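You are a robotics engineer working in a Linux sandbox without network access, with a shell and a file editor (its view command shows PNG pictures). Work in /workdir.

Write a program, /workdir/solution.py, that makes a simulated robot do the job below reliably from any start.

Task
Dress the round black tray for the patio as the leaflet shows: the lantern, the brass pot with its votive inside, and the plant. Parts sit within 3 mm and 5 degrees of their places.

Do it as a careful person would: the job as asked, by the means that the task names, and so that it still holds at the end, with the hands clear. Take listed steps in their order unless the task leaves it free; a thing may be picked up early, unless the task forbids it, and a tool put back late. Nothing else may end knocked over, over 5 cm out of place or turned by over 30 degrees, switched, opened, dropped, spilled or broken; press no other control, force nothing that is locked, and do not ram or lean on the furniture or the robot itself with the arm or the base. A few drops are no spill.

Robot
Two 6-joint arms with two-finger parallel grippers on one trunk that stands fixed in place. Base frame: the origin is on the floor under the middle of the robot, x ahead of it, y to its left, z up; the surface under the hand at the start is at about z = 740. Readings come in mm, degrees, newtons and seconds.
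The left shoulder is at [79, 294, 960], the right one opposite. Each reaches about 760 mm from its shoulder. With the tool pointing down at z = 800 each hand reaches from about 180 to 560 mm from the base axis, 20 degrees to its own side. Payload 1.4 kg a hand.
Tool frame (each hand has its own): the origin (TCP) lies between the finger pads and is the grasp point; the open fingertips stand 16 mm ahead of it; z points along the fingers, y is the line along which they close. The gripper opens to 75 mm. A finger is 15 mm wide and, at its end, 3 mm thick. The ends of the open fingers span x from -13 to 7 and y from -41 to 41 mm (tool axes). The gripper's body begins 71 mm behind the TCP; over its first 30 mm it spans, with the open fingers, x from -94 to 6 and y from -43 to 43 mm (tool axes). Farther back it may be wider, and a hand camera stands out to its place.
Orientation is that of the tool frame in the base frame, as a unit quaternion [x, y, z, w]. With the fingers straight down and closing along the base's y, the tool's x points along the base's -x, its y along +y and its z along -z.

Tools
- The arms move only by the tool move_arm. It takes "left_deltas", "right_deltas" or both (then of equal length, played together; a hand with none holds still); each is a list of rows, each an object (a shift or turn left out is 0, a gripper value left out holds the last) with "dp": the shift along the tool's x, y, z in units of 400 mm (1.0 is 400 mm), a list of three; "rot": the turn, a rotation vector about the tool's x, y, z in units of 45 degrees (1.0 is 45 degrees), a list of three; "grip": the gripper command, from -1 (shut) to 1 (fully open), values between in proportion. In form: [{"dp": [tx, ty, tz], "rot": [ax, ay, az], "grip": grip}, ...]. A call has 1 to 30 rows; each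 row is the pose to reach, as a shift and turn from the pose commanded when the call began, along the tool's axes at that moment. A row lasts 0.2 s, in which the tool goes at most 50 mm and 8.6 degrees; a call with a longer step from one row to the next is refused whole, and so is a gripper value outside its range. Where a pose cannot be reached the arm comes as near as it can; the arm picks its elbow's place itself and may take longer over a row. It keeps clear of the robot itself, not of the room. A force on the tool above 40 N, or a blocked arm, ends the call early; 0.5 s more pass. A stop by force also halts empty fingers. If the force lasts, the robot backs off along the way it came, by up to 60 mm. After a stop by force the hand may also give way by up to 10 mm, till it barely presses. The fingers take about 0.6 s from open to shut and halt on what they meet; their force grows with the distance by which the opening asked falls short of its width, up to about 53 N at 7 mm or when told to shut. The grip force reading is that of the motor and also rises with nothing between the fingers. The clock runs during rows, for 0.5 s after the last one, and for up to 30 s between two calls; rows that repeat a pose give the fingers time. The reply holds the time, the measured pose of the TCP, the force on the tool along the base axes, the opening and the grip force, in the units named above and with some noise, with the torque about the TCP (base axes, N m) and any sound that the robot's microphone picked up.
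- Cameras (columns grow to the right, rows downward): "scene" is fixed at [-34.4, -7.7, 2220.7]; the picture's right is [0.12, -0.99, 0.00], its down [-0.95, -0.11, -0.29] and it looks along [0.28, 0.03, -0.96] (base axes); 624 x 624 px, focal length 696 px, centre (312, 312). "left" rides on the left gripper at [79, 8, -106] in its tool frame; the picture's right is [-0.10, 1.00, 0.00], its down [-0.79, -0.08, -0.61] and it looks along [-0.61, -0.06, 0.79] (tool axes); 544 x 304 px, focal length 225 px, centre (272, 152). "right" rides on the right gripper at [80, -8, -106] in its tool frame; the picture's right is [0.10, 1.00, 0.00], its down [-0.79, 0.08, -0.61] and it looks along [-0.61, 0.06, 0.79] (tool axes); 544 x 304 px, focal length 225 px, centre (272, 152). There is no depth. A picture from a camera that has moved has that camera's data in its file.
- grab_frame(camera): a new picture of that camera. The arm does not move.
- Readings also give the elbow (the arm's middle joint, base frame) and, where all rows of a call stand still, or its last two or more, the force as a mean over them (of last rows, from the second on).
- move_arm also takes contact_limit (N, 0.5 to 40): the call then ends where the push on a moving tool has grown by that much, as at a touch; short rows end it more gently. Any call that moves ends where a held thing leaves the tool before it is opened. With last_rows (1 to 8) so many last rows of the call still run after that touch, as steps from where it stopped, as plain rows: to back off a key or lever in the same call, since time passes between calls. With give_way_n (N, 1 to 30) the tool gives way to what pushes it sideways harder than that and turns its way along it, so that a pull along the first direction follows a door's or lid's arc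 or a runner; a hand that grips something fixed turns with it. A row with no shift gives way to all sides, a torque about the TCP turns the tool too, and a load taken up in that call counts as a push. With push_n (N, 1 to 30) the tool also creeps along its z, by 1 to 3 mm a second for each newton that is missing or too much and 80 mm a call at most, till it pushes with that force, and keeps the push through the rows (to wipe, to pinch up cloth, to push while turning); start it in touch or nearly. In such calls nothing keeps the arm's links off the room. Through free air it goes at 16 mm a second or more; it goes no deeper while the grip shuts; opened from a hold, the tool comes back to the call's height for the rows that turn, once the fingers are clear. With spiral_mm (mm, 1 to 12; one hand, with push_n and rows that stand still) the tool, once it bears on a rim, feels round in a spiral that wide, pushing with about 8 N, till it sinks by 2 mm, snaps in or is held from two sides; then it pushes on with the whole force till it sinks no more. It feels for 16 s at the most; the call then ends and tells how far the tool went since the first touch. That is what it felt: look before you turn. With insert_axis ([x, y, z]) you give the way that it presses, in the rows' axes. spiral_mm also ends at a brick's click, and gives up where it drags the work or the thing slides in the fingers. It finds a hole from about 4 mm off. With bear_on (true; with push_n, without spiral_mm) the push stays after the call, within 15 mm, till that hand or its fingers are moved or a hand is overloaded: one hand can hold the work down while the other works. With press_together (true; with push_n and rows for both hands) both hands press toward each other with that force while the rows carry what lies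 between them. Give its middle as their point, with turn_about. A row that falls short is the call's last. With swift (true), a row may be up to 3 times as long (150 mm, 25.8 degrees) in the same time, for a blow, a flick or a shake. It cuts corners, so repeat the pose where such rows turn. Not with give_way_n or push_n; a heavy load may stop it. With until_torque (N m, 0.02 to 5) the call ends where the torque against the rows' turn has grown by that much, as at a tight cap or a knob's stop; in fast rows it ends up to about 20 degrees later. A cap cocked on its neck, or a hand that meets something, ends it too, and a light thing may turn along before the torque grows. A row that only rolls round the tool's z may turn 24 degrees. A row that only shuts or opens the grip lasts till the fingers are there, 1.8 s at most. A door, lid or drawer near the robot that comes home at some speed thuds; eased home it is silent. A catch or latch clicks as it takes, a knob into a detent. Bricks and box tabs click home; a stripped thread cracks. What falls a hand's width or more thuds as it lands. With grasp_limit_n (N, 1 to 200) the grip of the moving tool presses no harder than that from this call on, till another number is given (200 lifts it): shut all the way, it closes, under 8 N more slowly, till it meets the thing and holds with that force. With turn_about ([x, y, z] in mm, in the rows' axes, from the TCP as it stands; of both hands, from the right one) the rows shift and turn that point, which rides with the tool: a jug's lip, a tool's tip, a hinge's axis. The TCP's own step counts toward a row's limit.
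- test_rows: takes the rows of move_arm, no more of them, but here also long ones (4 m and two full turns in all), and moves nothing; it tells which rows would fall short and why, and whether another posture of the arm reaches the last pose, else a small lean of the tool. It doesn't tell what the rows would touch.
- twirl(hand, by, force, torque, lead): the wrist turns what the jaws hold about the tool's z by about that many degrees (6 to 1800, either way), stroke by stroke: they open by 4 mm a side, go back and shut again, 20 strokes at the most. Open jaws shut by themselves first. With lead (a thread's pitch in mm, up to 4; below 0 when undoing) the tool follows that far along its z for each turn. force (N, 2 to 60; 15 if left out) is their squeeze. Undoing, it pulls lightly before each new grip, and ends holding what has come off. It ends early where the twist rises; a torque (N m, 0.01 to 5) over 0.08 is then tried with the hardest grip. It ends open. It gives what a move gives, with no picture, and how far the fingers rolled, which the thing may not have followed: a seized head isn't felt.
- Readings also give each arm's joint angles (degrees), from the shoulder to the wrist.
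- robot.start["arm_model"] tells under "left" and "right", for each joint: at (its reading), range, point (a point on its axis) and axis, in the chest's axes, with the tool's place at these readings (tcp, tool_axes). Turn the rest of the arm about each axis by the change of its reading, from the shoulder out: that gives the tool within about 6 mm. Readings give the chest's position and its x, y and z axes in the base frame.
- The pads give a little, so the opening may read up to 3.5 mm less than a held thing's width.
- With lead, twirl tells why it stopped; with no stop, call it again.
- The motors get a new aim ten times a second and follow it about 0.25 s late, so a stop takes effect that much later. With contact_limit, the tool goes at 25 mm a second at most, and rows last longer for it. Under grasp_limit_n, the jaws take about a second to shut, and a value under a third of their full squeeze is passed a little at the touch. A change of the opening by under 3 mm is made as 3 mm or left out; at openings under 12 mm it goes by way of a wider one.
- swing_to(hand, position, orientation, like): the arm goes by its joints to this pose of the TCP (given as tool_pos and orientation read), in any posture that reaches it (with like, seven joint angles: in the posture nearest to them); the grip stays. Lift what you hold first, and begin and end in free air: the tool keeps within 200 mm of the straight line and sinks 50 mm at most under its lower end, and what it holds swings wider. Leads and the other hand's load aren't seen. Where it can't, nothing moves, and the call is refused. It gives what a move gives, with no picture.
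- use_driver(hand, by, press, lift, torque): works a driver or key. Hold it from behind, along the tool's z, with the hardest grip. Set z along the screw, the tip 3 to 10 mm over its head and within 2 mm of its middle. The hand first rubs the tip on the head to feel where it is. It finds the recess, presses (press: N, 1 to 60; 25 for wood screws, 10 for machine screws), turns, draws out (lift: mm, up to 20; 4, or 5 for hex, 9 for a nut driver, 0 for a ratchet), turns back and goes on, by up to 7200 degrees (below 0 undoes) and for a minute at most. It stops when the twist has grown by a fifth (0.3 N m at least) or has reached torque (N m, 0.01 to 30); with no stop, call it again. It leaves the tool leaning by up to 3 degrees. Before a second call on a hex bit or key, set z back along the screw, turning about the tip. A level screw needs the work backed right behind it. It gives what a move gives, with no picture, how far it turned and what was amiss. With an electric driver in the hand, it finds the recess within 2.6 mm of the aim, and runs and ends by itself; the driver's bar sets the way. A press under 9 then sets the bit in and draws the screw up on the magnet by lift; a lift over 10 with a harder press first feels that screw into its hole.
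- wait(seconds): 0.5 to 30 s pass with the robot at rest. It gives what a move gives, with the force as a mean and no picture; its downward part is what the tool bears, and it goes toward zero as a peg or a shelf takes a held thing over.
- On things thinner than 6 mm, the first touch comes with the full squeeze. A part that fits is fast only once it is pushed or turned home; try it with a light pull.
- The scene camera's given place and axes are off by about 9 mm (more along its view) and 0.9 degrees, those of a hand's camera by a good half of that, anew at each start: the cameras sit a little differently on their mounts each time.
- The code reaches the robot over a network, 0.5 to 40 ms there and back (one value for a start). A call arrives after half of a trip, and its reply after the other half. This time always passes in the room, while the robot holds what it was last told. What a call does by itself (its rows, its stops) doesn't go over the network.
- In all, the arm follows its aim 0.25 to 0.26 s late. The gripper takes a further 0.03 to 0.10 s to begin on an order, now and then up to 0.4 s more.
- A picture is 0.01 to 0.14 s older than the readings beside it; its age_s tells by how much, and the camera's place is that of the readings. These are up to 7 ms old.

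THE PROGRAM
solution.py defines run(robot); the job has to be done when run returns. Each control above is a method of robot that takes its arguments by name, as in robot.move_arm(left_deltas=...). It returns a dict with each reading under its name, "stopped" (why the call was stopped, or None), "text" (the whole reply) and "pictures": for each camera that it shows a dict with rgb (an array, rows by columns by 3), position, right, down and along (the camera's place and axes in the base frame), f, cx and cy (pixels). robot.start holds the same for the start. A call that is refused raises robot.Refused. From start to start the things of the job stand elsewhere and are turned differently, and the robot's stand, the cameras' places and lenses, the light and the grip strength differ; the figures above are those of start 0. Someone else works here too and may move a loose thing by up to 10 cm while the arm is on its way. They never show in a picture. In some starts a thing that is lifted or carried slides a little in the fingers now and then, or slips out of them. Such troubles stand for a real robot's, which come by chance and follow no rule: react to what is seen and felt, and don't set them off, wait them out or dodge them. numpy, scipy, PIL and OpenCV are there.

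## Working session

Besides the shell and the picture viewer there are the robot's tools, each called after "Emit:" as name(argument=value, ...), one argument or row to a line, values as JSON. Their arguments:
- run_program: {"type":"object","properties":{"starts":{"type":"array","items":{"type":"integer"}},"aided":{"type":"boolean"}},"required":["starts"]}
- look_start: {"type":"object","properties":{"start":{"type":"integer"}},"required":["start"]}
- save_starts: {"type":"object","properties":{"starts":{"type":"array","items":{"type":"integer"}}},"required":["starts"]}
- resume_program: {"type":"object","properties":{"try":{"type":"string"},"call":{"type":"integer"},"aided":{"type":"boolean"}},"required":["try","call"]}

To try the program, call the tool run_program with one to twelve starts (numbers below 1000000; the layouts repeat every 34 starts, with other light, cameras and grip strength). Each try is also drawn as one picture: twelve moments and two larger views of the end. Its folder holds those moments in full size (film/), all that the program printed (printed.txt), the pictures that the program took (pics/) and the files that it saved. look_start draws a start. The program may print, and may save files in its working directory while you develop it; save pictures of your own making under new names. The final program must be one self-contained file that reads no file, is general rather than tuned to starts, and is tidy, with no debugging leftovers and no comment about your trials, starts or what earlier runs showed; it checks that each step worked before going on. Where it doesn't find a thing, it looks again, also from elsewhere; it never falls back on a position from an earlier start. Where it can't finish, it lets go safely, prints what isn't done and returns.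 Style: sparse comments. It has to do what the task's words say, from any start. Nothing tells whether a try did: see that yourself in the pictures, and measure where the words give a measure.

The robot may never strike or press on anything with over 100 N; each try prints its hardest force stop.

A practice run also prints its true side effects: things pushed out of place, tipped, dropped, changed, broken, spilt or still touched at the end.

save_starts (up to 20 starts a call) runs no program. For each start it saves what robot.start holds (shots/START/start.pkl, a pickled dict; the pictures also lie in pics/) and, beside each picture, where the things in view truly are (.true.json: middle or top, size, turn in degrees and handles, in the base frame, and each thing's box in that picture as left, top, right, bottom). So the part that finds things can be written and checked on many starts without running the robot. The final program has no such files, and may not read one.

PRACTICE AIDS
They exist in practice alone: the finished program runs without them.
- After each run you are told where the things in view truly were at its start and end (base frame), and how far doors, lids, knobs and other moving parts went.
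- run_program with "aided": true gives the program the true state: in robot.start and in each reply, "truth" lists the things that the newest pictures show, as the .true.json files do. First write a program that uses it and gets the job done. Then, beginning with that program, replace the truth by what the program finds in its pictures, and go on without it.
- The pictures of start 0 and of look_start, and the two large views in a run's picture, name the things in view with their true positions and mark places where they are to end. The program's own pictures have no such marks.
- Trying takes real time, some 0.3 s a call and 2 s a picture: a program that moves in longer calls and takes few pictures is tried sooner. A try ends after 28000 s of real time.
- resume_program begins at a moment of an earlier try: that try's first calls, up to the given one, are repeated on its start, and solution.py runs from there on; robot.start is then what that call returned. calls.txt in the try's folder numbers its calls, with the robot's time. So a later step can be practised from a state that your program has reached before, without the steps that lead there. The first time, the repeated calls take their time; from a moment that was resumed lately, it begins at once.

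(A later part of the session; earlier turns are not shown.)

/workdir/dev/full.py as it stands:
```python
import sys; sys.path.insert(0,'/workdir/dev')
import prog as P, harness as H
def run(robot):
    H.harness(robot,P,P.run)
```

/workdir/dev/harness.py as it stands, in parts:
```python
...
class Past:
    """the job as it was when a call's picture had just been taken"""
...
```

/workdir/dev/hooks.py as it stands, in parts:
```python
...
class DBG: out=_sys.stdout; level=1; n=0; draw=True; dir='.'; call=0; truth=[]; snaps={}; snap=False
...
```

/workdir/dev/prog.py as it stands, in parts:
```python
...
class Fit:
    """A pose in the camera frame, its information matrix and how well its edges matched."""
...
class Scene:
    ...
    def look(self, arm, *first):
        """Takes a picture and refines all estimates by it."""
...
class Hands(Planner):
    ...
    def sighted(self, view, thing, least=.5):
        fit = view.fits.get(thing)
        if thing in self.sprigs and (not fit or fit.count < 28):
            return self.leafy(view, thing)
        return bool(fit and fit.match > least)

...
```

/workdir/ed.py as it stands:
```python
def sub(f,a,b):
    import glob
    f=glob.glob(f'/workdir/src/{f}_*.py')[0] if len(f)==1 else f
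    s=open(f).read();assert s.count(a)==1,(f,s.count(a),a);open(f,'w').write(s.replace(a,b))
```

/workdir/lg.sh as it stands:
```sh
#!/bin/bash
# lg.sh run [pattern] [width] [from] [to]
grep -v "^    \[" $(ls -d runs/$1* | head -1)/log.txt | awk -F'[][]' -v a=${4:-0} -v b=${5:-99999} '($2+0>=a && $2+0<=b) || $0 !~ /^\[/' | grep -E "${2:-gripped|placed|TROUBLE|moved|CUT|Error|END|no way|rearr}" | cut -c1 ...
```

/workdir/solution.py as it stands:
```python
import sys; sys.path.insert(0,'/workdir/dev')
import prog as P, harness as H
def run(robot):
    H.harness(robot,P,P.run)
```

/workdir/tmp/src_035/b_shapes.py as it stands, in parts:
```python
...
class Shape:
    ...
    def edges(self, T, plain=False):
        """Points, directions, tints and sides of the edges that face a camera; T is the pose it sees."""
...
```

```bash
cd /workdir; python - <<'E'
from ed import sub
sub('d', """        if shape.tip:  # a stem looks thicker or thinner, as its background has it
            d = d - edges[:, 7] * np.clip(swell @ d / total, -1.3, 1.3)
        fit = Fit(T, H, len(edges), np.mean((abs(d) < .9) & (strength > 1.8)))
        fit.rest, fit.edges = rest, edges
""", """        swollen = shape.tip * edges[:, 7] * np.clip(swell @ d / total, -1.3, 1.3)
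        matches = [np.mean((abs(d - allowed) < .9) & (strength > 1.8)) for allowed in (0, swollen)]
        fit = Fit(T, H, rest, len(edges), matches[0], max(matches))
        fit.edges = edges  # dbg
""")
sub('d', '''    """A pose in the camera frame, its information matrix and how well its edges matched."""

    def __init__(self, T, H, count, match):
        self.T, self.H, self.count, self.match = T, H, count, match
''', '''    """A pose in the camera frame, its information matrix, the step still wanted, and how well its edges matched.

    likeness: the same, but allowing a stem to look thicker or thinner, as it does before some backgrounds.
    """

    def __init__(self, T, H, rest, count, match, likeness):
        self.T, self.H, self.rest, self.count, self.match, self.likeness = T, H, rest, count, match, likeness
''')
sub('e', "elif fit and fit.count >= 30 and fit.match < .25 and", "elif fit and fit.count >= 30 and fit.likeness < .25 and")
sub('g', "return bool(fit and fit.match > least)", "return bool(fit and fit.likeness > least)")
E
grep -n "\.edges\b" src/*.py | grep -v "shape.edges\|def edges" ; grep -n "Fit(" src/*.py dev/hooks.py; grep -n "self.tip" src/b_shapes.py; python build.py dev; cat > t134.py <<'E'
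import sys; sys.path.insert(0,'dev')
import numpy as np, prog as P, harness as H
P.DBG.out=open('/dev/null','w')
past=H.Past('035_start350')
for call in 1167,1194,1225,1256,1311:
    job,arm,first=past.at(call); v=job.look(arm,*first); f=v.fits[first[0]]; print(call,f.count,f.match,f.likeness,job.sighted(v,first[0],.35),first[0].missed)
E
OMP_NUM_THREADS=1 python t134.py; time (OMP_NUM_THREADS=1 timeout 500 python t125.py 1 4 9 10 > tmp/a.txt 2>&1 & OMP_NUM_THREADS=1 timeout 500 python t125.py 1 16 23 0 > tmp/b.txt 2>&1; wait); tail -n 12 tmp/a.txt tmp/b.txt | cut -c1-200
```

```text
src/b_shapes.py:97:        edges = self.edges(shift(*-eye), True)
src/d_vision.py:232:        fit.edges = edges  # dbg
src/d_vision.py:231:        fit = Fit(T, H, rest, len(edges), matches[0], max(matches))
27:        self.tip, self.give, self.fades = tip, give, fades
84:                if self.tip:
1167 29 0.034482758620689655 0.5517241379310345 True 0
1194 31 0.03225806451612903 0.6451612903225806 True 0
1225 29 0.0 0.6551724137931034 True 0
1256 29 0.13793103448275862 0.6551724137931034 True 0
1311 38 0.18421052631578946 1.0 True 0
==> tmp/a.txt <==
  File "/workdir/dev/prog.py", line 2200, in fit_part
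    self.inspect(thing)
    ~~~~~~~~~~~~^^^^^^^
  File "/workdir/dev/prog.py", line 2139, in inspect
    if self.sighted(self.look(arm, thing), thing):
                    ~~~~~~~~~^^^^^^^^^^^^
  File "/workdir/t55.py", line 14, in look
    class V: fits={t:Fit(None,None,100,1) for t in job.known()}
  File "/workdir/t55.py", line 14, in V
    class V: fits={t:Fit(None,None,100,1) for t in job.known()}
                     ~~~^^^^^^^^^^^^^^^^^
TypeError: Fit.__init__() missing 2 required positional arguments: 'match' and 'likeness'

==> tmp/b.txt <==
  File "/workdir/dev/prog.py", line 2200, in fit_part
    self.inspect(thing)
    ~~~~~~~~~~~~^^^^^^^
  File "/workdir/dev/prog.py", line 2139, in inspect
    if self.sighted(self.look(arm, thing), thing):
                    ~~~~~~~~~^^^^^^^^^^^^
  File "/workdir/t55.py", line 14, in look
    class V: fits={t:Fit(None,None,100,1) for t in job.known()}
  File "/workdir/t55.py", line 14, in V
    class V: fits={t:Fit(None,None,100,1) for t in job.known()}
                     ~~~^^^^^^^^^^^^^^^^^
TypeError: Fit.__init__() missing 2 required positional arguments: 'match' and 'likeness'
real	0m0.600s
user	0m1.007s
sys	0m0.126s
```

```bash
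cd /workdir; sed -i 's/Fit(None,None,100,1)/Fit(None,None,None,100,1,1)/' t55.py; grep -ln "Fit(None" t*.py; time (OMP_NUM_THREADS=1 timeout 500 python t125.py 1 4 9 10 > tmp/a.txt 2>&1 & OMP_NUM_THREADS=1 timeout 500 python t125.py 1 16 23 0 > tmp/b.txt 2>&1; wait); tail -n 14 tmp/a.txt tmp/b.txt | cut -c1-220
```

```text
t55.py
==> tmp/a.txt <==
4 1 54 left p40 c6.8 left p40 c6.8 [b-148 s53 d321 room27] [b-88 s44 d321 room34] [b-88 s43 d331 room34] [b-88 s43 d329 room34] [b-88 s41 d343 room34] [b-88 s44 d322 room34] [b-88 s43 d331 room34] [b-88 s43 d328 room34] 
9 1 35 left p40 c7.0 left p40 c7.0 [b-159 s53 d321 room21] [b-99 s53 d321 room32] [b-99 s52 d328 room32] [b-99 s50 d336 room25]
10 1 35 left p32 c0.5 left p32 c0.5 [b-165 s53 d321 room26] [b-85 s62 d320 room30] [b-86 s61 d327 room30] [b-85 s58 d334 room30]

==> tmp/b.txt <==
16 1 34 left p32 c1.0 left p32 c1.0 [b-160 s53 d321 room23] [b-100 s53 d268 room26] [b-100 s52 d275 room27] [b-100 s49 d284 room27]
23 1 35 left p32 c0.4 left p32 c0.4 [b-160 s62 d320 room22] [b-100 s53 d321 room27] [b-100 s52 d329 room25] [b-100 s50 d337 room20]
0 1 34 left p16 c0.1 left p16 c0.1 [b-153 s53 d268 room20] [b-93 s53 d268 room24] [b-93 s51 d275 room23] [b-93 s49 d285 room22]
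real	0m4.218s
user	0m7.862s
sys	0m0.152s
```

```bash
cd /workdir; rm -f dev/prog_old.py; python build.py dev; rm -rf tmp/src_036; cp -r src tmp/src_036; df -h . | tail -1; du -sh runs
```

```text
/dev/vda        252G   11G   71G  14% /
9.0G	runs
```

Emit:
run_program(
  starts=[374,378,383,384,390,397,388,392,400,403],
  aided=true,
)

```text
start 374: the program ran to its end; ended at 1171 s after 648 calls; force stops 0; side effects: none; picture: runs/036_start374/film.png
truly, at the start (base frame, mm): round tray middle [345.0, 45.0, 750.0], turned -90.0 degrees; lantern base middle [237.0, 296.0, 754.0], turned -89.0 degrees; battery candle middle [556.0, 370.0, 785.0], turned -37.0 degrees; lattice sleeve middle [396.0, 442.0, 815.0], turned -142.0 degrees; lantern lid middle [202.0, 462.0, 761.0], turned -90.0 degrees; brass pot middle [224.0, -193.0, 771.0], turned 2.0 degrees; scented votive middle [367.0, 277.0, 762.0], turned 28.0 degrees; pot lid middle [239.0, -432.0, 762.0], turned -163.0 degrees; round planter middle [368.0, -211.0, 789.0], turned -20.0 degrees; boxwood sprig middle [595.0, -375.0, 763.0], turned 6.0 degrees; boxwood sprig middle [574.0, -221.0, 762.0], turned 127.0 degrees; boxwood sprig middle [203.0, -292.0, 762.0], turned 39.0 degrees; boxwood sprig middle [528.0, -315.0, 763.0], turned -135.0 degrees; sprig block middle [410.0, -360.0, 760.0], turned -90.0 degrees; tray leaflet middle [675.0, 59.0, 873.0], turned -91.0 degrees
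truly, at the end (base frame, mm): round tray middle [345.0, 45.0, 750.0], turned -90.0 degrees; lantern base middle [414.0, 94.0, 759.0], turned -49.0 degrees; lattice sleeve middle [414.0, 93.0, 827.0], turned 163.0 degrees; lantern lid middle [414.0, 93.0, 916.0], turned 170.0 degrees; brass pot middle [268.0, 81.0, 776.0], turned 27.0 degrees; pot lid middle [268.0, 80.0, 822.0], turned -43.0 degrees; round planter middle [353.0, -39.0, 794.0], turned 0.0 degrees; boxwood sprig middle [378.0, -66.0, 858.0], turned 115.0 degrees; boxwood sprig middle [330.0, -66.0, 858.0], turned 177.0 degrees; boxwood sprig middle [378.0, -14.0, 858.0], turned 144.0 degrees; boxwood sprig middle [330.0, -17.0, 858.0], turned 127.0 degrees; face panel middle [280.0, -620.0, 756.0], turned -90.0 degrees; panel rest middle [280.0, -620.0, 746.0], turned -90.0 degrees; time plate middle [320.0, 695.0, 758.0], turned -90.0 degrees; day plate middle [385.0, 670.0, 758.0], turned -90.0 degrees; sprig block middle [410.0, -360.0, 760.0], turned -90.0 degrees
The tray is dressed.

start 378: the program ran to its end; ended at 1376 s after 768 calls; force stops 0; side effects: none; picture: runs/036_start378/film.png
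truly, at the start (base frame, mm): round tray middle [474.0, -41.0, 750.0], turned -95.0 degrees; lantern base middle [351.0, 216.0, 754.0], turned 90.0 degrees; battery candle middle [460.0, 206.0, 785.0], turned 110.0 degrees; lattice sleeve middle [662.0, 261.0, 815.0], turned -117.0 degrees; lantern lid middle [365.0, 397.0, 761.0], turned -104.0 degrees; brass pot middle [301.0, -309.0, 771.0], turned -88.0 degrees; scented votive middle [491.0, 280.0, 762.0], turned 133.0 degrees; pot lid middle [332.0, -474.0, 762.0], turned 18.0 degrees; round planter middle [490.0, -305.0, 789.0], turned -87.0 degrees; boxwood sprig middle [515.0, -485.0, 803.0], turned -47.0 degrees; boxwood sprig middle [632.0, -304.0, 762.0], turned -153.0 degrees; boxwood sprig middle [690.0, -458.0, 763.0], turned 174.0 degrees; boxwood sprig middle [628.0, -519.0, 763.0], turned -17.0 degrees; sprig block middle [507.0, -465.0, 760.0], turned -86.0 degrees
truly, at the end (base frame, mm): round tray middle [474.0, -41.0, 750.0], turned -95.0 degrees; lantern base middle [545.0, 6.0, 759.0], turned 80.0 degrees; battery candle middle [544.0, 6.0, 797.0], turned 94.0 degrees; lattice sleeve middle [544.0, 6.0, 827.0], turned -139.0 degrees; lantern lid middle [544.0, 5.0, 916.0], turned -144.0 degrees; brass pot middle [397.0, -5.0, 776.0], turned -38.0 degrees; pot lid middle [397.0, -5.0, 822.0], turned 91.0 degrees; round planter middle [481.0, -126.0, 794.0], turned -91.0 degrees; boxwood sprig middle [505.0, -150.0, 858.0], turned 46.0 degrees; boxwood sprig middle [507.0, -102.0, 858.0], turned 125.0 degrees; boxwood sprig middle [456.0, -150.0, 858.0], turned -165.0 degrees; boxwood sprig middle [457.0, -101.0, 858.0], turned 65.0 degrees; time plate middle [420.0, 595.0, 758.0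], turned -90.0 degrees; face panel middle [380.0, -720.0, 756.0], turned -90.0 degrees; panel rest middle [380.0, -720.0, 746.0], turned -90.0 degrees; day plate middle [485.0, 570.0, 758.0], turned -90.0 degrees
The tray is dressed.

start 383: the program ran to its end; ended at 1191 s after 656 calls; force stops 0; side effects: none; picture: runs/036_start383/film.png
truly, at the start (base frame, mm): round tray middle [418.0, 31.0, 750.0], turned -90.0 degrees; lantern base middle [364.0, 282.0, 754.0], turned -86.0 degrees; battery candle middle [469.0, 245.0, 785.0], turned 8.0 degrees; lattice sleeve middle [668.0, 427.0, 815.0], turned -120.0 degrees; lantern lid middle [399.0, 444.0, 761.0], turned -83.0 degrees; brass pot middle [370.0, -222.0, 771.0], turned -90.0 degrees; scented votive middle [551.0, 299.0, 762.0], turned 11.0 degrees; pot lid middle [306.0, -354.0, 762.0], turned -93.0 degrees; round planter middle [501.0, -223.0, 789.0], turned -94.0 degrees; boxwood sprig middle [512.0, -451.0, 762.0], turned 78.0 degrees; boxwood sprig middle [352.0, -455.0, 762.0], turned 113.0 degrees; boxwood sprig middle [733.0, -309.0, 762.0], turned 13.0 degrees; boxwood sprig middle [648.0, -251.0, 762.0], turned -107.0 degrees; face panel middle [380.0, -620.0, 756.0], turned -90.0 degrees; panel rest middle [380.0, -620.0, 746.0], turned -90.0 degrees; sprig block middle [510.0, -360.0, 760.0], turned -90.0 degrees
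truly, at the end (base frame, mm): round tray middle [418.0, 31.0, 750.0], turned -90.0 degrees; lantern base middle [487.0, 80.0, 759.0], turned -105.0 degrees; lattice sleeve middle [488.0, 80.0, 827.0], turned -147.0 degrees; lantern lid middle [488.0, 80.0, 916.0], turned -133.0 degrees; brass pot middle [340.0, 67.0, 776.0], turned -48.0 degrees; pot lid middle [341.0, 67.0, 822.0], turned -33.0 degrees; round planter middle [426.0, -53.0, 794.0], turned -90.0 degrees; boxwood sprig middle [402.0, -29.0, 858.0], turned 86.0 degrees; boxwood sprig middle [451.0, -28.0, 858.0], turned 113.0 degrees; boxwood sprig middle [403.0, -77.0, 858.0], turned 54.0 degrees; boxwood sprig middle [452.0, -80.0, 858.0], turned 179.0 degrees; face panel middle [380.0, -620.0, 756.0], turned -90.0 degrees; panel rest middle [380.0, -620.0, 746.0], turned -90.0 degrees; time plate middle [420.0, 695.0, 758.0], turned -90.0 degrees
The tray is dressed.

start 384: the program ran to its end; ended at 1094 s after 597 calls; force stops 0; side effects: none; picture: runs/036_start384/film.png
truly, at the start (base frame, mm): round tray middle [464.0, -11.0, 750.0], turned -89.0 degrees; lantern base middle [399.0, 237.0, 754.0], turned 2.0 degrees; battery candle middle [572.0, 282.0, 785.0], turned 38.0 degrees; lattice sleeve middle [503.0, 423.0, 815.0], turned 55.0 degrees; lantern lid middle [336.0, 417.0, 761.0], turned -6.0 degrees; brass pot middle [307.0, -270.0, 771.0], turned -93.0 degrees; scented votive middle [579.0, 199.0, 762.0], turned -106.0 degrees; pot lid middle [363.0, -401.0, 762.0], turned -88.0 degrees; round planter middle [478.0, -264.0, 789.0], turned -91.0 degrees; boxwood sprig middle [765.0, -230.0, 762.0], turned 105.0 degrees; boxwood sprig middle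 [649.0, -483.0, 762.0], turned 104.0 degrees; boxwood sprig middle [637.0, -265.0, 762.0], turned -155.0 degrees; boxwood sprig middle [375.0, -508.0, 762.0], turned -63.0 degrees; time plate middle [420.0, 645.0, 758.0], turned -90.0 degrees; day plate middle [485.0, 620.0, 758.0], turned -90.0 degrees; face panel middle [380.0, -670.0, 756.0], turned -90.0 degrees
truly, at the end (base frame, mm): round tray middle [464.0, -11.0, 750.0], turned -89.0 degrees; lantern base middle [534.0, 38.0, 759.0], turned -18.0 degrees; lattice sleeve middle [534.0, 38.0, 827.0], turned -11.0 degrees; lantern lid middle [534.0, 38.0, 916.0], turned -56.0 degrees; brass pot middle [387.0, 24.0, 776.0], turned -59.0 degrees; pot lid middle [386.0, 24.0, 822.0], turned -27.0 degrees; round planter middle [474.0, -96.0, 794.0], turned -89.0 degrees; boxwood sprig middle [450.0, -120.0, 858.0], turned 145.0 degrees; boxwood sprig middle [450.0, -72.0, 858.0], turned 127.0 degrees; boxwood sprig middle [496.0, -73.0, 858.0], turned 135.0 degrees; boxwood sprig middle [499.0, -119.0, 858.0], turned 148.0 degrees; face panel middle [380.0, -670.0, 756.0], turned -90.0 degrees; panel rest middle [380.0, -670.0, 746.0], turned -90.0 degrees; time plate middle [420.0, 645.0, 758.0], turned -90.0 degrees
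The tray is dressed.

start 390: the program ran to its end; ended at 1218 s after 655 calls; force stops 0; side effects: none; picture: runs/036_start390/film.png
truly, at the start (base frame, mm): round tray middle [445.0, 45.0, 750.0], turned -90.0 degrees; lantern base middle [358.0, 300.0, 754.0], turned -80.0 degrees; battery candle middle [493.0, 255.0, 785.0], turned -51.0 degrees; lattice sleeve middle [643.0, 415.0, 815.0], turned -31.0 degrees; lantern lid middle [336.0, 447.0, 761.0], turned -7.0 degrees; brass pot middle [331.0, -191.0, 771.0], turned -92.0 degrees; scented votive middle [490.0, 343.0, 762.0], turned -117.0 degrees; pot lid middle [340.0, -366.0, 762.0], turned -3.0 degrees; round planter middle [499.0, -215.0, 789.0], turned -96.0 degrees; boxwood sprig middle [525.0, -385.0, 803.0], turned -29.0 degrees; boxwood sprig middle [653.0, -201.0, 762.0], turned -143.0 degrees; boxwood sprig middle [629.0, -466.0, 762.0], turned -89.0 degrees; boxwood sprig middle [649.0, -318.0, 762.0], turned 53.0 degrees; face panel middle [380.0, -620.0, 756.0], turned -90.0 degrees; panel rest middle [380.0, -620.0, 746.0], turned -90.0 degrees; sprig block middle [510.0, -360.0, 760.0], turned -90.0 degrees
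truly, at the end (base frame, mm): round tray middle [445.0, 45.0, 750.0], turned -90.0 degrees; lantern base middle [515.0, 93.0, 759.0], turned -108.0 degrees; lattice sleeve middle [515.0, 94.0, 827.0], turned -59.0 degrees; lantern lid middle [514.0, 95.0, 916.0], turned -57.0 degrees; brass pot middle [368.0, 80.0, 776.0], turned -63.0 degrees; pot lid middle [368.0, 80.0, 822.0], turned 58.0 degrees; round planter middle [453.0, -39.0, 794.0], turned 0.0 degrees; boxwood sprig middle [478.0, -63.0, 858.0], turned -66.0 degrees; boxwood sprig middle [478.0, -15.0, 858.0], turned 152.0 degrees; boxwood sprig middle [429.0, -63.0, 858.0], turned 115.0 degrees; boxwood sprig middle [430.0, -13.0, 858.0], turned 118.0 degrees; face panel middle [380.0, -620.0, 756.0], turned -90.0 degrees; panel rest middle [380.0, -620.0, 746.0], turned -90.0 degrees; time plate middle [420.0, 695.0, 758.0], turned -90.0 degrees
The tray is dressed.

start 397: the program ran to its end; ended at 1165 s after 648 calls; force stops 0; side effects: none; picture: runs/036_start397/film.png
truly, at the start (base frame, mm): round tray middle [463.0, 62.0, 750.0], turned -90.0 degrees; lantern base middle [364.0, 303.0, 754.0], turned -86.0 degrees; battery candle middle [544.0, 335.0, 785.0], turned -178.0 degrees; lattice sleeve middle [525.0, 452.0, 815.0], turned 117.0 degrees; lantern lid middle [373.0, 442.0, 761.0], turned -84.0 degrees; brass pot middle [341.0, -204.0, 771.0], turned -105.0 degrees; scented votive middle [474.0, 274.0, 762.0], turned 45.0 degrees; pot lid middle [325.0, -348.0, 762.0], turned -95.0 degrees; round planter middle [496.0, -186.0, 789.0], turned -93.0 degrees; boxwood sprig middle [466.0, -466.0, 762.0], turned 83.0 degrees; boxwood sprig middle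 [782.0, -288.0, 763.0], turned 43.0 degrees; boxwood sprig middle [354.0, -462.0, 762.0], turned -46.0 degrees; boxwood sprig middle [591.0, -344.0, 762.0], turned 169.0 degrees; sprig block middle [506.0, -347.0, 760.0], turned -107.0 degrees
truly, at the end (base frame, mm): round tray middle [463.0, 62.0, 750.0], turned -90.0 degrees; lantern base middle [532.0, 111.0, 759.0], turned -106.0 degrees; lattice sleeve middle [532.0, 110.0, 827.0], turned 81.0 degrees; lantern lid middle [533.0, 110.0, 916.0], turned -123.0 degrees; brass pot middle [386.0, 98.0, 776.0], turned -65.0 degrees; pot lid middle [386.0, 98.0, 822.0], turned -35.0 degrees; round planter middle [471.0, -23.0, 794.0], turned -90.0 degrees; boxwood sprig middle [496.0, -47.0, 858.0], turned -149.0 degrees; boxwood sprig middle [447.0, -45.0, 858.0], turned -94.0 degrees; boxwood sprig middle [493.0, -1.0, 858.0], turned 107.0 degrees; boxwood sprig middle [447.0, 3.0, 858.0], turned 88.0 degrees; face panel middle [380.0, -620.0, 756.0], turned -90.0 degrees; panel rest middle [380.0, -620.0, 746.0], turned -90.0 degrees; time plate middle [420.0, 695.0, 758.0], turned -90.0 degrees
The tray is dressed.

start 388: the program ran to its end; ended at 1180 s after 641 calls; force stops 0; side effects: none; picture: runs/036_start388/film.png
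truly, at the start (base frame, mm): round tray middle [414.0, 1.0, 750.0], turned -2.0 degrees; lantern base middle [285.0, 253.0, 754.0], turned -88.0 degrees; battery candle middle [407.0, 310.0, 785.0], turned 27.0 degrees; lattice sleeve middle [619.0, 394.0, 815.0], turned -24.0 degrees; lantern lid middle [255.0, 411.0, 761.0], turned -89.0 degrees; brass pot middle [310.0, -253.0, 771.0], turned -82.0 degrees; scented votive middle [453.0, 223.0, 762.0], turned 149.0 degrees; pot lid middle [293.0, -404.0, 762.0], turned -95.0 degrees; round planter middle [463.0, -254.0, 789.0], turned -96.0 degrees; boxwood sprig middle [356.0, -513.0, 762.0], turned 91.0 degrees; boxwood sprig middle [703.0, -391.0, 763.0], turned 59.0 degrees; boxwood sprig middle [749.0, -158.0, 763.0], turned 152.0 degrees; boxwood sprig middle [733.0, -255.0, 762.0], turned -29.0 degrees; face panel middle [330.0, -670.0, 756.0], turned -90.0 degrees; panel rest middle [330.0, -670.0, 746.0], turned -90.0 degrees; sprig block middle [431.0, -399.0, 760.0], turned -96.0 degrees
truly, at the end (base frame, mm): round tray middle [414.0, 1.0, 750.0], turned -2.0 degrees; lantern base middle [483.0, 49.0, 759.0], turned -77.0 degrees; battery candle middle [483.0, 50.0, 797.0], turned -6.0 degrees; lattice sleeve middle [484.0, 49.0, 827.0], turned -82.0 degrees; lantern lid middle [483.0, 50.0, 916.0], turned -179.0 degrees; pot lid middle [337.0, 36.0, 822.0], turned -15.0 degrees; round planter middle [423.0, -84.0, 794.0], turned -89.0 degrees; boxwood sprig middle [445.0, -62.0, 858.0], turned 144.0 degrees; boxwood sprig middle [450.0, -108.0, 858.0], turned -35.0 degrees; boxwood sprig middle [399.0, -109.0, 858.0], turned -84.0 degrees; boxwood sprig middle [398.0, -60.0, 858.0], turned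 38.0 degrees; face panel middle [330.0, -670.0, 756.0], turned -90.0 degrees; panel rest middle [330.0, -670.0, 746.0], turned -90.0 degrees; time plate middle [370.0, 645.0, 758.0], turned -90.0 degrees; sprig block middle [431.0, -399.0, 760.0], turned -96.0 degrees; day plate middle [435.0, 620.0, 758.0], turned -90.0 degrees
The tray is dressed.

start 392: the program ran to its end; ended at 1167 s after 651 calls; force stops 0; side effects: none; picture: runs/036_start392/film.png
truly, at the start (base frame, mm): round tray middle [434.0, 48.0, 750.0], turned -179.0 degrees; lantern base middle [312.0, 295.0, 754.0], turned -93.0 degrees; battery candle middle [489.0, 313.0, 785.0], turned 87.0 degrees; lattice sleeve middle [526.0, 472.0, 815.0], turned 143.0 degrees; lantern lid middle [293.0, 465.0, 761.0], turned -9.0 degrees; brass pot middle [293.0, -237.0, 771.0], turned 178.0 degrees; scented votive middle [587.0, 312.0, 762.0], turned -59.0 degrees; pot lid middle [330.0, -366.0, 762.0], turned -179.0 degrees; round planter middle [439.0, -212.0, 789.0], turned -11.0 degrees; boxwood sprig middle [336.0, -465.0, 762.0], turned -62.0 degrees; boxwood sprig middle [429.0, -453.0, 762.0], turned 46.0 degrees; boxwood sprig middle [591.0, -205.0, 762.0], turned -177.0 degrees; boxwood sprig middle [587.0, -333.0, 763.0], turned -65.0 degrees; face panel middle [330.0, -620.0, 756.0], turned -90.0 degrees; panel rest middle [330.0, -620.0, 746.0], turned -90.0 degrees; sprig block middle [460.0, -360.0, 760.0], turned -90.0 degrees
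truly, at the end (base frame, mm): round tray middle [434.0, 48.0, 750.0], turned -179.0 degrees; lantern base middle [504.0, 97.0, 759.0], turned -117.0 degrees; lattice sleeve middle [503.0, 96.0, 827.0], turned 103.0 degrees; lantern lid middle [504.0, 96.0, 916.0], turned -69.0 degrees; brass pot middle [357.0, 83.0, 776.0], turned -162.0 degrees; pot lid middle [357.0, 83.0, 822.0], turned -119.0 degrees; round planter middle [443.0, -37.0, 794.0], turned 0.0 degrees; boxwood sprig middle [469.0, -60.0, 858.0], turned 144.0 degrees; boxwood sprig middle [419.0, -61.0, 858.0], turned 104.0 degrees; boxwood sprig middle [468.0, -12.0, 858.0], turned 143.0 degrees; boxwood sprig middle [419.0, -13.0, 858.0], turned 86.0 degrees; face panel middle [330.0, -620.0, 756.0], turned -90.0 degrees; panel rest middle [330.0, -620.0, 746.0], turned -90.0 degrees; time plate middle [370.0, 695.0, 758.0], turned -90.0 degrees; day plate middle [435.0, 670.0, 758.0], turned -90.0 degrees
The tray is dressed.

start 400: the program ran to its end; ended at 1525 s after 820 calls; force stops 0; side effects: none; picture: runs/036_start400/film.png
truly, at the start (base frame, mm): round tray middle [436.0, 6.0, 750.0], turned -91.0 degrees; lantern base middle [355.0, 260.0, 754.0], turned 82.0 degrees; battery candle middle [529.0, 212.0, 785.0], turned 4.0 degrees; lattice sleeve middle [537.0, 422.0, 815.0], turned 155.0 degrees; lantern lid middle [264.0, 407.0, 761.0], turned -89.0 degrees; brass pot middle [292.0, -253.0, 771.0], turned -60.0 degrees; scented votive middle [487.0, 287.0, 762.0], turned 147.0 degrees; pot lid middle [292.0, -486.0, 762.0], turned -161.0 degrees; round planter middle [455.0, -260.0, 789.0], turned -90.0 degrees; boxwood sprig middle [349.0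, -364.0, 762.0], turned 10.0 degrees; boxwood sprig middle [681.0, -311.0, 762.0], turned -119.0 degrees; boxwood sprig middle [623.0, -439.0, 762.0], turned -102.0 degrees; boxwood sprig middle [432.0, -521.0, 762.0], turned -116.0 degrees; face panel middle [330.0, -670.0, 756.0], turned -90.0 degrees; panel rest middle [330.0, -670.0, 746.0], turned -90.0 degrees; sprig block middle [460.0, -410.0, 760.0], turned -90.0 degrees
truly, at the end (base frame, mm): round tray middle [437.0, 3.0, 750.0], turned -91.0 degrees; lantern base middle [507.0, 52.0, 759.0], turned 51.0 degrees; lattice sleeve middle [506.0, 52.0, 827.0], turned 122.0 degrees; lantern lid middle [505.0, 53.0, 916.0], turned 172.0 degrees; brass pot middle [360.0, 40.0, 776.0], turned -69.0 degrees; pot lid middle [359.0, 39.0, 822.0], turned -71.0 degrees; round planter middle [445.0, -82.0, 794.0], turned -90.0 degrees; boxwood sprig middle [468.0, -60.0, 858.0], turned 108.0 degrees; boxwood sprig middle [422.0, -57.0, 858.0], turned 91.0 degrees; boxwood sprig middle [469.0, -106.0, 858.0], turned 177.0 degrees; boxwood sprig middle [419.0, -108.0, 858.0], turned 115.0 degrees; face panel middle [330.0, -670.0, 756.0], turned -90.0 degrees; panel rest middle [330.0, -670.0, 746.0], turned -90.0 degrees; time plate middle [370.0, 645.0, 758.0], turned -90.0 degrees; day plate middle [435.0, 620.0, 758.0], turned -90.0 degrees; sprig block middle [461.0, -409.0, 760.0], turned -90.0 degrees
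The tray is dressed.

start 403: the program ran to its end; ended at 1797 s after 993 calls; force stops 0; side effects: none; picture: runs/036_start403/film.png
truly, at the start (base frame, mm): round tray middle [324.0, -9.0, 750.0], turned -92.0 degrees; lantern base middle [224.0, 245.0, 754.0], turned 180.0 degrees; battery candle middle [335.0, 305.0, 785.0], turned -86.0 degrees; lattice sleeve middle [498.0, 379.0, 815.0], turned 58.0 degrees; lantern lid middle [216.0, 413.0, 761.0], turned -13.0 degrees; brass pot middle [228.0, -260.0, 771.0], turned -86.0 degrees; scented votive middle [519.0, 199.0, 762.0], turned 165.0 degrees; pot lid middle [244.0, -399.0, 762.0], turned -88.0 degrees; round planter middle [382.0, -265.0, 789.0], turned -87.0 degrees; boxwood sprig middle [269.0, -519.0, 762.0], turned -110.0 degrees; boxwood sprig middle [524.0, -414.0, 762.0], turned 158.0 degrees; boxwood sprig middle [493.0, -207.0, 762.0], turned -174.0 degrees; boxwood sprig middle [450.0, -450.0, 815.0], turned -90.0 degrees; sprig block middle [410.0, -410.0, 760.0], turned -90.0 degrees
truly, at the end (base frame, mm): round tray middle [325.0, -10.0, 750.0], turned -92.0 degrees; lantern base middle [395.0, 39.0, 759.0], turned -95.0 degrees; lattice sleeve middle [393.0, 38.0, 827.0], turned 23.0 degrees; lantern lid middle [394.0, 39.0, 916.0], turned 8.0 degrees; brass pot middle [248.0, 27.0, 776.0], turned -56.0 degrees; pot lid middle [247.0, 26.0, 822.0], turned 22.0 degrees; round planter middle [332.0, -95.0, 794.0], turned -90.0 degrees; boxwood sprig middle [308.0, -122.0, 858.0], turned 115.0 degrees; boxwood sprig middle [357.0, -69.0, 858.0], turned 143.0 degrees; boxwood sprig middle [355.0, -121.0, 858.0], turned 158.0 degrees; boxwood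 sprig middle [309.0, -70.0, 858.0], turned -49.0 degrees; face panel middle [280.0, -670.0, 756.0], turned -90.0 degrees; time plate middle [320.0, 645.0, 758.0], turned -90.0 degrees; panel rest middle [280.0, -670.0, 746.0], turned -90.0 degrees; day plate middle [385.0, 620.0, 758.0], turned -90.0 degrees; sprig block middle [410.0, -410.0, 760.0], turned -90.0 degrees
The tray is dressed.
```

```bash
cd /workdir; python t113.py 036 036; for r in runs/036_*; do b=$(basename $r); echo "== $b"; ./lg.sh $b 'TROUBLE|UNSTACK|CUT|stopped|Error|END|left the' 170; done; cat t130.py | head -30
```

```text
('candle', 'left') 10 placed mean [-0.6  0.2] sd [0.64 1.12] | last mean [-0.8  0.6] sd [0.54 0.7 ] max [1.14 1.3  2.55]
('lantern base', 'left') 10 placed mean [-0.3  0.7] sd [0.66 0.77] | last mean [-0.2  0.3] sd [0.64 0.66] max [1.14 1.14 1.7 ]
('lantern lid', 'left') 10 placed mean [-0.3 -0.1] sd [0.49 1.08] | last mean [-0.5  0.3] sd [0.66 1.11] max [1.92 2.3  2.55]
('planter', 'left') 2 placed mean [ 0.3 -0.3] sd [0. 1.] | last mean [-0.2  0.2] sd [0.5 0.5] max [0.76 0.76]
('planter', 'right') 8 placed mean [0.42 0.2 ] sd [0.93 0.5 ] | last mean [ 0.67 -0.05] sd [0.86 0.43] max [1.33 1.33 2.32]
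('pot', 'left') 4 placed mean [-0.3   0.95] sd [0.   0.43] | last mean [-0.3  0.7] sd [0.  0.5] max [0.36 1.24 1.24]
('pot', 'right') 6 placed mean [-0.63 -0.63] sd [0.47 0.69] | last mean [-0.47 -0.63] sd [0.37 0.69] max [0.85 1.32 1.82]
('pot lid', 'right') 10 placed mean [-0.4 -0.7] sd [0.3  0.83] | last mean [-0.6 -0.3] sd [0.46 0.5 ] max [1.32 1.32 1.53]
('sleeve', 'left') 10 placed mean [-0.3 -0.4] sd [0.49 0.94] | last mean [-0.5  0. ] sd [0.66 0.64] max [1.14 1.3  1.92]
('votive', 'left') 10 placed mean [-0.1 -0.9] sd [0.4  0.83] | last mean [-0.3 -0.5] sd [0.45 0.64] max [1.06 1.32 1.82]
== 036_start374
[54] TROUBLE Trouble('the planter is not where it was')
[149] TROUBLE Trouble('the lantern base is not in its place')
[648] END cpu 108.42 calls 648
== 036_start378
[76] TROUBLE Trouble('the planter is not in its place')
[194] UNSTACK pot
[412] TROUBLE Trouble('the pot lid is not where it was')
[768] END cpu 125.38 calls 768
== 036_start383
[77] TROUBLE Trouble('the planter is not in its place')
[656] END cpu 112.75 calls 656
== 036_start384
[597] END cpu 105.89 calls 597
== 036_start388
[205] TROUBLE Trouble('the sleeve is not where it was')
[641] END cpu 109.49 calls 641
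== 036_start390
[55] TROUBLE Trouble('the planter is not where it was')
[480] TROUBLE Trouble('the sprig is not where it was')
[655] END cpu 114.33 calls 655
== 036_start392
[651] END cpu 108.92 calls 651
== 036_start397
[648] END cpu 113.19 calls 648
== 036_start400
[186] UNSTACK pot
[236] TROUBLE Trouble('the pot is not in its place')
[820] END cpu 162.89 calls 820
== 036_start403
[74] TROUBLE Trouble('the planter is not in its place')
[170] TROUBLE Trouble('the lantern base is not in its place')
[230] UNSTACK votive
[266] UNSTACK pot
[336] CUT left stopped in row 7 (left hand): the held thing left the tool; the commanded pose is now the measured one []
[336] TROUBLE Trouble('the left arm was stopped')
[475] TROUBLE Trouble('the votive does not go into its place')
[563] CUT left stopped in row 9 (left hand): the held thing left the tool; the commanded pose is now the measured one []
[563] TROUBLE Trouble('the left arm was stopped')
[823] CUT right None ['right hand out of reach, approached as far as the arm can']
[823] TROUBLE Trouble('the right arm was stopped')
[834] CUT right None ['right hand out of reach, approached as far as the arm can']
[834] TROUBLE Trouble('the right arm was stopped')
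[845] CUT right None ['right hand out of reach, approached as far as the arm can']
[845] TROUBLE Trouble('the right arm was stopped')
[856] CUT right None ['right hand out of reach, approached as far as the arm can']
[856] TROUBLE Trouble('the right arm was stopped')
[993] END cpu 159.57 calls 993
# how far wall-held things are shoved by the grip, by pitch
import sys,glob,re,pickle;import numpy as np
sys.path[:0]=['dev'];import prog as P,harness as H
np.set_printoptions(precision=1,suppress=True,linewidth=220)
T={'sleeve':'lattice sleeve','pot':'brass pot','planter':'round planter'};rows=[]
for d in sorted(glob.glob('runs/03[1345]*')+glob.glob('runs/028*')):
    try: past=H.Past(d[5:])
    except Exception as e: continue
    for l in open(d+'/log.txt'):
        m=re.match(r'\[(\d+)\] gripped (sleeve|pot|planter) \d',l)
        if not m: continue
        c=int(m[1]);b=max(k for k in past.snaps if k<c);a=min(k for k in past.snaps if k>c)
        tr=lambda k:[t for t in past.log[k][2].get('truth') or [] if t['name']==T[m[2]]]
        if not(tr(a) and tr(b)): continue
        try: j0,arm0,_=past.at(b);j1,arm1,_=past.at(a)
        except Exception as e: continue
        tool=arm0.tool();f=P.unit(np.cross(tool[:3,1],[0,0,1.]));f*=np.sign(f@-tool[:3,0]) if 0 else 1
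        fw=P.unit(np.cross([0,0,1.],tool[:3,1]));pitch=np.arctan2(tool[:3,2]@fw,-tool[2,2])/P.RAD
        if tool[:3,0]@fw>0: fw=-fw;pitch=-pitch
        th=j0.parts[m[2]];rad=P.unit((th.spot()-tool[:3,3])@tool[:3,1]*tool[:3,1])
        mv=np.subtract(tr(a)[0]['centre'],tr(b)[0]['centre']);hand=arm1.tool()[:3,3]-tool[:3,3]
        rows.append((m[2],int(round(pitch/8)*8),mv@fw,mv@rad,hand@fw,hand@rad,d[5:]))
pickle.dump(rows,open('tmp/shove.pkl','wb'))
for n in T:
    for p in sorted({r[1] for r in rows if r[0]==n}):
        a=np.array([r[2:6] for r in rows if r[0]==n and r[1]==p]);print(n,p,len(a),'thing fw,in',a[:,:2].mean(0),'sd',a[:,:2].std(0),'hand',a[:,2:].mean(0),'|',a[:,0][:14])
```

```bash
cd /workdir; ./lg.sh 036_start403 '.' 200 812 870 | grep -v "      |" | head -70; cat src/c_arm.py
```

```text
[813] look 345 right sprg:38/97 tray:43/98 blok:77/100
[813] choose sprig right 4.54 pitch 55.0
[815] look 346 right sprg:38/100 tray:44/100 blok:76/100
[817] look 347 right sprg:38/100 tray:99/81 blok:136/95
[817] choose sprig right 5.28 pitch 55.0
[820] look 348 right sprg:42/98 blok:61/100
[822] look 349 right sprg:48/100 blok:59/100
[823] CUT right None ['right hand out of reach, approached as far as the arm can']
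[823] TROUBLE Trouble('the right arm was stopped')
[825] choose sprig right 7.79 pitch 55.0
[827] look 350 right sprg:25/96 blok:110/89
[827] leafy [0.93 0.84 0.   0.  ]
[829] look 351 right sprg:27/96 blok:88/98
[829] leafy [0.93 0.88 0.   0.  ]
[829] choose sprig right 6.28 pitch 55.0
[831] look 352 right sprg:42/100 blok:63/100
[833] look 353 right sprg:48/100 blok:57/100
[834] CUT right None ['right hand out of reach, approached as far as the arm can']
[834] TROUBLE Trouble('the right arm was stopped')
[836] choose sprig right 8.89 pitch 55.0
[838] look 354 right sprg:25/88 blok:110/89
[838] leafy [0.93 0.84 0.   0.  ]
[840] look 355 right sprg:27/96 blok:90/96
[840] leafy [0.93 0.88 0.   0.  ]
[840] choose sprig right 8.54 pitch 55.0
[842] look 356 right sprg:42/100 blok:62/100
[844] look 357 right sprg:48/100 blok:58/100
[845] CUT right None ['right hand out of reach, approached as far as the arm can']
[845] TROUBLE Trouble('the right arm was stopped')
[847] choose sprig right 9.28 pitch 55.0
[849] look 358 right sprg:25/96 blok:110/89
[849] leafy [0.93 0.83 0.   0.  ]
[851] look 359 right sprg:25/100 blok:91/95
[851] leafy [0.93 0.88 0.   0.  ]
[851] choose sprig right 8.19 pitch 55.0
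[853] look 360 right sprg:42/100 blok:62/100
[855] look 361 right sprg:48/100 blok:58/100
[856] CUT right None ['right hand out of reach, approached as far as the arm can']
[856] TROUBLE Trouble('the right arm was stopped')
[858] choose sprig right 9.85 pitch 55.0
[858] choose sprig right 3.04 pitch 55.0
[860] look 362 right blok:62/100
[860] leafy [0.93 0.93 0.31 0.93]
[862] look 363 right blok:62/97
[862] leafy [0.93 0.85 0.   0.4 ]
[862] choose sprig right 4.49 pitch 48.0
[864] look 364 right leat:36/86
[864] leafy [0.92 0.   0.   0.  ]
[866] look 365 right sprg:18/83 blok:54/67 leat:36/81
[866] leafy [0.87 0.83 0.   0.  ]
[868] look 366 right sprg:22/91 blok:104/72 leat:36/89
[868] leafy [0.82 0.8  0.   0.  ]
[868] at grasp [ 0.12  0.2  -0.76  0.02  0.08  0.17]


# ---------------------------------------------------------------- arms

MOUNTS = {'left': (-28.441, -31.367, 91.766), 'right': (-30.581, -27.72, 81.083)}
ZERO, WOBBLE, LASH, FLEX, FOOT, LENS = (slice(6 * k, 6 * k + 6) for k in range(6))
WOBBLE_SIZE = np.array([.06, .06, .07, .12, .12, .1]) * RAD
STIFFNESS = np.array([80., 80, 80, 10, 10, 10])
FINGER_CUTS = ((16, -4.5, 6, 2.5), (9, -10, 7.5, 3), (1, -17, 8, 3.8), (-8, -23, 9, 5), (-17, -29, 9.5, 6.3),
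               (-28, -36, 10.5, 10), (-40, -48, 11.5, 14), (-52, -68, 12.5, 18), (-62, -94, 14, 18))
FINGER_DOTS = np.array([(x, y, z) for z, back, front, thick in FINGER_CUTS
                        for x in np.linspace(back, front, int((front - back) / 22) + 2) for y in (0, thick)])
BODY_BALLS = np.array([(x, y, -76, 15) for x in (-76, -44, -8) for y in (-30, 0, 30)]
                      + [(-44, 0, z, 33) for z in (-100, -130, -160, -185)] + [(-80, 0, -100, 16)]
                      + [(x, 0, -118, 10) for x in (5, 25, 45, 62)] + [(85, 0, -115, 26)], float)
HAND_RADII = np.r_[BODY_BALLS[:, 3], np.zeros(2 * len(FINGER_DOTS))]


def hand_dots(opening):
    finger = FINGER_DOTS + [0, opening / 2, 0]
    return np.vstack([BODY_BALLS[:, :3], finger, finger * [1, -1, 1]])


class Friction:
    """Learns how far each joint's command has to lead the joint."""

    def __init__(self):
        self.x = np.r_[np.zeros(6), .33, .45, .3, 1, 1, 1, 0, -.03, -.04, 0, -.5, 0, 0, .125, .16, .35, .1, 0, 0]
        self.P = np.diag(np.r_[[.12] * 6, .08, [.15] * 5, 0, .02, .02, .2, .3, 0, 0, .025, .025, .2, .2, 0, 0] ** 2)

    @staticmethod
    def terms(way, torque, per_kg):
        diagonal = [np.eye(6) * v[..., None] for v in (1 + 0 * way, way, torque, way * abs(torque))]
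        return np.concatenate(diagonal + [-(per_kg / STIFFNESS / RAD)[..., None]], -1)

    def expect_load(self, kg):
        self.x[-1] = kg
        self.P[-1] = self.P[:, -1] = 0
        self.P[-1, -1] = (kg / 4) ** 2

    def learn(self, terms, lead, travel):
        self.P[:6, :6] += np.diag(np.full(6, .02 ** 2 + .07 ** 2 * min(travel, 1)))
        noise = .17 ** 2 + (lead - terms @ self.x) ** 2 / 6
        gain = self.P @ terms.T @ np.linalg.inv(terms @ self.P @ terms.T + np.diag(noise))
        self.x += gain @ (lead - terms @ self.x)
        self.P -= gain @ terms @ self.P


class Arm:
    """One arm: where it truly is, and moves that make up for its friction."""

    def __init__(self, job, name):
        self.job, self.name, self.side = job, name, 1 if name == 'left' else -1
        self.shoulder = np.array([60., 300. * self.side, 960.])
        self.error = np.zeros(36)
        self.error[LASH] = np.array([-.17, -.07, -.03, -.07, -.09, -.08]) * RAD
        self.error[FLEX] = np.array([0, .07, .05, .7, 1., 0]) * RAD
        self.error[FOOT] = sigmas((9, 0, -3), (0, -1, 0))
        self.index = job.belief.add(self, np.r_[
            np.array([.8, .8, .8, 2.5, 1.5, 1.5]) * RAD, WOBBLE_SIZE, np.full(6, .05 * RAD),
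            np.array([0, .06, .08, .3, .4, 0]) * RAD, sigmas((7, 2, 3), (.4, .6, 0)), sigmas((4.5, 3, 6), .45)])
        start = job.robot.start
        self.q = self.command = self.reading(start)
        self.width, self.opening = start[name + '_width'], OPEN
        camera = np.r_[start['pictures'][name]['position'], 1]
        self.mount = pose(turn(np.array(MOUNTS[name]) * RAD), (inverse(chain(self.shoulder, self.q)[0]) @ camera)[:3])
        self.lash = np.zeros(6)
        self.friction = Friction()
        self.held = self.hold = None
        self.hand_looks = 0

    def nudge(self, step):
        self.error += step

    def reading(self, reply):
        a, s = reply[self.name + '_joint angles'], -self.side
        q = np.array([s * a[0], a[1], a[3], a[4], s * (90 - a[5]), s * a[6]]) * RAD
        T, points, axes = chain(self.shoulder, q)
        J = np.cross(axes, T[:3, 3] - points).T
        return q + J.T @ np.linalg.solve(J @ J.T + 30 ** 2 * 20 * np.eye(3), reply[self.name + '_tool_pos'] - T[:3, 3])

    def torques(self, q):
        T, points, axes = chain(self.shoulder, q)
        spot = self.held.T @ [0, 0, self.held.shape.height / 2, 1] if self.held else np.array([0, 0, 0, 1.])
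        per_kg = load_lever(points, axes, (T @ spot)[..., :3])
        return own_weight(points, axes) + (self.held.shape.kg if self.held else 0) * per_kg, per_kg

    def slack(self, q, lash):
        e = self.error
        return e[ZERO] + e[WOBBLE] + e[LASH] * lash + e[FLEX] * self.torques(q)[0]

    def footing(self):
        return nudged(shift(*self.shoulder), self.error[FOOT]) @ shift(*-self.shoulder)

    def links(self, q, lash=0.):
        T, points, axes = chain(self.shoulder, q + self.slack(q, lash))
        foot = self.footing()
        return foot @ T, carry(foot, points), axes @ foot[:3, :3].T

    def balls(self, q, opening):
        """Centres and radii of balls that cover the links and the hand, and the tool's pose."""
        T, points, axes = self.links(q)
        links = [points[..., k, :] * (1 - f) + points[..., k + 1, :] * f
                 for k, steps in ((1, (.45, .7)), (2, (0, .2, .4, .6, .8)), (3, (0,))) for f in steps]
        links.append(points[..., 4, :] + 55 * axes[..., 4, :])
        radii = np.r_[np.full(len(links) - 1, 46.), 38, HAND_RADII]
        return np.concatenate([np.stack(links, -2), carry(T, hand_dots(opening))], -2), radii, T

    def tool(self):
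        return self.links(self.q, self.lash)[0]

    def lens(self):
        return nudged(self.mount, self.error[LENS])

    def camera(self):
        return self.tool() @ self.lens()

    def solve(self, T, lash=0.):
        """The readings at which the tool truly has these poses."""
        bent = joints_for(self.shoulder, inverse(self.footing()) @ T)
        return bent - self.slack(bent - self.slack(bent, lash), lash)

    def jacobian(self, spot, with_lens=False):
        """How a spot that rides on the tool, or on the camera, depends on all estimates."""
        T, points, axes = self.links(self.q, self.lash)
        joints = np.c_[np.cross(axes, spot - points), axes].T
        lens = lever(spot - (T @ self.lens())[:3, 3]) @ both(T) * with_lens
        J = np.zeros((6, len(self.job.belief.P)))
        J[:, self.index] = np.hstack([joints, joints, joints * self.lash, joints * self.torques(self.q)[0],
                                      lever(spot - points[0]), lens])
        return J

    def moved(self, q, via=()):
        """Follows the play in the joints to a new reading, and lets the local calibration fade."""
        for step in np.diff([self.q, *via, q], axis=0):
            self.lash = np.clip(self.lash + step / (.2 * RAD), -1, 1)
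        keep = np.exp(-norm(q - self.q) / (35 * RAD))
        P, index = self.job.belief.P, self.index[WOBBLE]
        P[index] *= keep
        P[:, index] *= keep
        self.job.belief.loosen(index, WOBBLE_SIZE * np.sqrt(1 - keep ** 2))
        self.error[WOBBLE] *= keep
        self.q = q

    def send(self, commands, opening=None, **limits):
        """Plays joint commands, one to a row. False if the robot cut them short."""
        if opening is not None:
            self.opening = opening
        commands = np.clip(commands, LOW - 2.2 * RAD, HIGH + 2.2 * RAD)
        for first in range(0, len(commands), 30):
            part = commands[first:first + 30]
            steps = inverse(chain(self.shoulder, self.command)[0]) @ chain(self.shoulder, part)[0]
            turns = Rotation.from_matrix(steps[:, :3, :3]).as_rotvec() / (45 * RAD)
            rows = [{'dp': (T[:3, 3] / 400).tolist(), 'rot': w.tolist(), 'grip': 2 * self.opening / OPEN - 1}
                    for T, w in zip(steps, turns)]
            try:
                self.reply = self.job.robot.move_arm(**{self.name + '_deltas': rows}, **limits)
            except self.job.robot.Refused as refusal:
                raise Trouble(f'a move of the {self.name} arm was refused') from refusal
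            self.command, self.width = part[-1], self.reply[self.name + '_width']
            idle = self.job.other(self)
            idle.moved(idle.reading(self.reply))  # it may creep
            short = any('out of reach' in key for key in self.reply)
            if short or self.reply['stopped']:
                dbg('CUT', self.name, self.reply['stopped'], [k for k in self.reply if 'reach' in k])
                for arm in self.job.arms if self.reply['stopped'] else [self]:
                    arm.command = arm.reading(self.reply)
                return False
        return True

    def play(self, path, opening=None, touching=False, hold=1):
        """Follows joint readings, one to a row, with the commands leading by the friction."""
        path = np.vstack([self.q, path])
        steps = np.diff(path, axis=0)
        way = np.sign(steps) * (abs(steps).sum(0) > .08 * RAD)
        way = np.vstack([way[:1], way])
        for k in range(1, len(way)):
            way[k] = np.where(abs(steps[k - 1]) > .003 * RAD, way[k], way[k - 1])
        commands = path + Friction.terms(way, *self.torques(path)) @ self.friction.x * RAD
        rows = [self.command]
        for u in commands:
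            size = gap(*chain(self.shoulder, np.array([u, rows[-1]]))[0])
            n = int(max(norm(size[:3]) / 46, norm(size[3:]) / (8 * RAD))) + 1
            rows.extend(np.linspace(rows[-1], u, n + 1)[1:])
        done = self.send(rows[1:] + rows[-1:] * hold, opening)
        q = self.reading(self.reply)
        run = np.where(np.logical_and.accumulate((way[1:] == way[-1])[::-1])[::-1], steps, 0).sum(0)
        ran = way[-1] * (run + q - path[-1]) > .15 * RAD
        self.moved(q, [q - run - q + path[-1]] if done and len(steps) > 1 and (abs(run - steps.sum(0)) > .1 * RAD).any() else ())
        if not done:
            if not self.reply['stopped']:
                self.command = q + commands[-1] - path[-1]  # a move that falls short keeps its lead
            raise Trouble(f'the {self.name} arm was stopped')
        if not touching:
            terms = Friction.terms(way[-1], *self.torques(q))
            self.friction.learn(terms[ran], (self.command - q)[ran] / RAD, norm(path[-1] - path[0]))
        dbg('play', self.name[0], len(rows), 'q', q / RAD, 'err', (q - path[-1]) / RAD, 'way', way[-1].astype(int), level=2)

    def travel(self, legs, speed=40., opening=None, touching=False):
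        """Runs along legs of closely spaced joint readings, easing in and out of each."""
        path = []
        for leg in legs:
            T = chain(self.shoulder, leg)[0]
            length = np.maximum(norm(np.diff(T[:, :3, 3], axis=0), axis=1), norm(np.diff(leg, axis=0), axis=1) * 330)
            way = np.r_[0, np.cumsum(length + 1e-9)]
            pace = np.minimum(np.arange(int(way[-1] / speed) + 3) + 1, 3.)
            f = np.cumsum(np.minimum(pace, pace[::-1]))
            path.append(np.column_stack([np.interp(f / f[-1] * way[-1], way, joint) for joint in leg.T]))
        self.play(np.vstack(path), opening, touching)

    def glide(self, goal, speed=2.5, touching=False):
        """A slow straight move that ends as exactly at a tool pose as the joints allow."""
        start, end = self.tool(), self.solve(goal, self.lash)
        end = self.solve(goal, np.clip(self.lash + (end - self.q) / (.2 * RAD), -1, 1))
        step = gap(goal, start)
        f = np.linspace(0, 1, int(np.clip(max(norm(step[:3]), 200 * norm(step[3:])) / speed, 3, 26)) + 1)[:, None]
        path = self.solve(nudged(start, f * step))
        if not np.isfinite(path).all() or not within(end, -2 * RAD):
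            raise Trouble(f'the {self.name} arm cannot reach that far')
        self.play((path + (1 - f) * (self.q - path[0]) + f * (end - path[-1]))[1:], touching=touching)

    def grips(self):
        return self.hold.least < self.width < self.hold.width + 9

    def grip(self, opening, newtons=200):
        """Sets the fingers, with the joints relaxed to the middle of their friction."""
        rest = self.q + Friction.terms(np.zeros(6), *self.torques(self.q)) @ self.friction.x * RAD
        done = self.send(np.linspace(self.command, rest, 3)[[1, 2, 2, 2, 2, 2]], opening, grasp_limit_n=newtons)
        for _ in range(8 * (opening == 0)):
            before = self.width
            done = done and self.send(np.array([rest] * 3))
            if before - self.width < .4:
                break
        self.moved(self.reading(self.reply))
        if not done:
            raise Trouble(f'the {self.name} hand was stopped')
```

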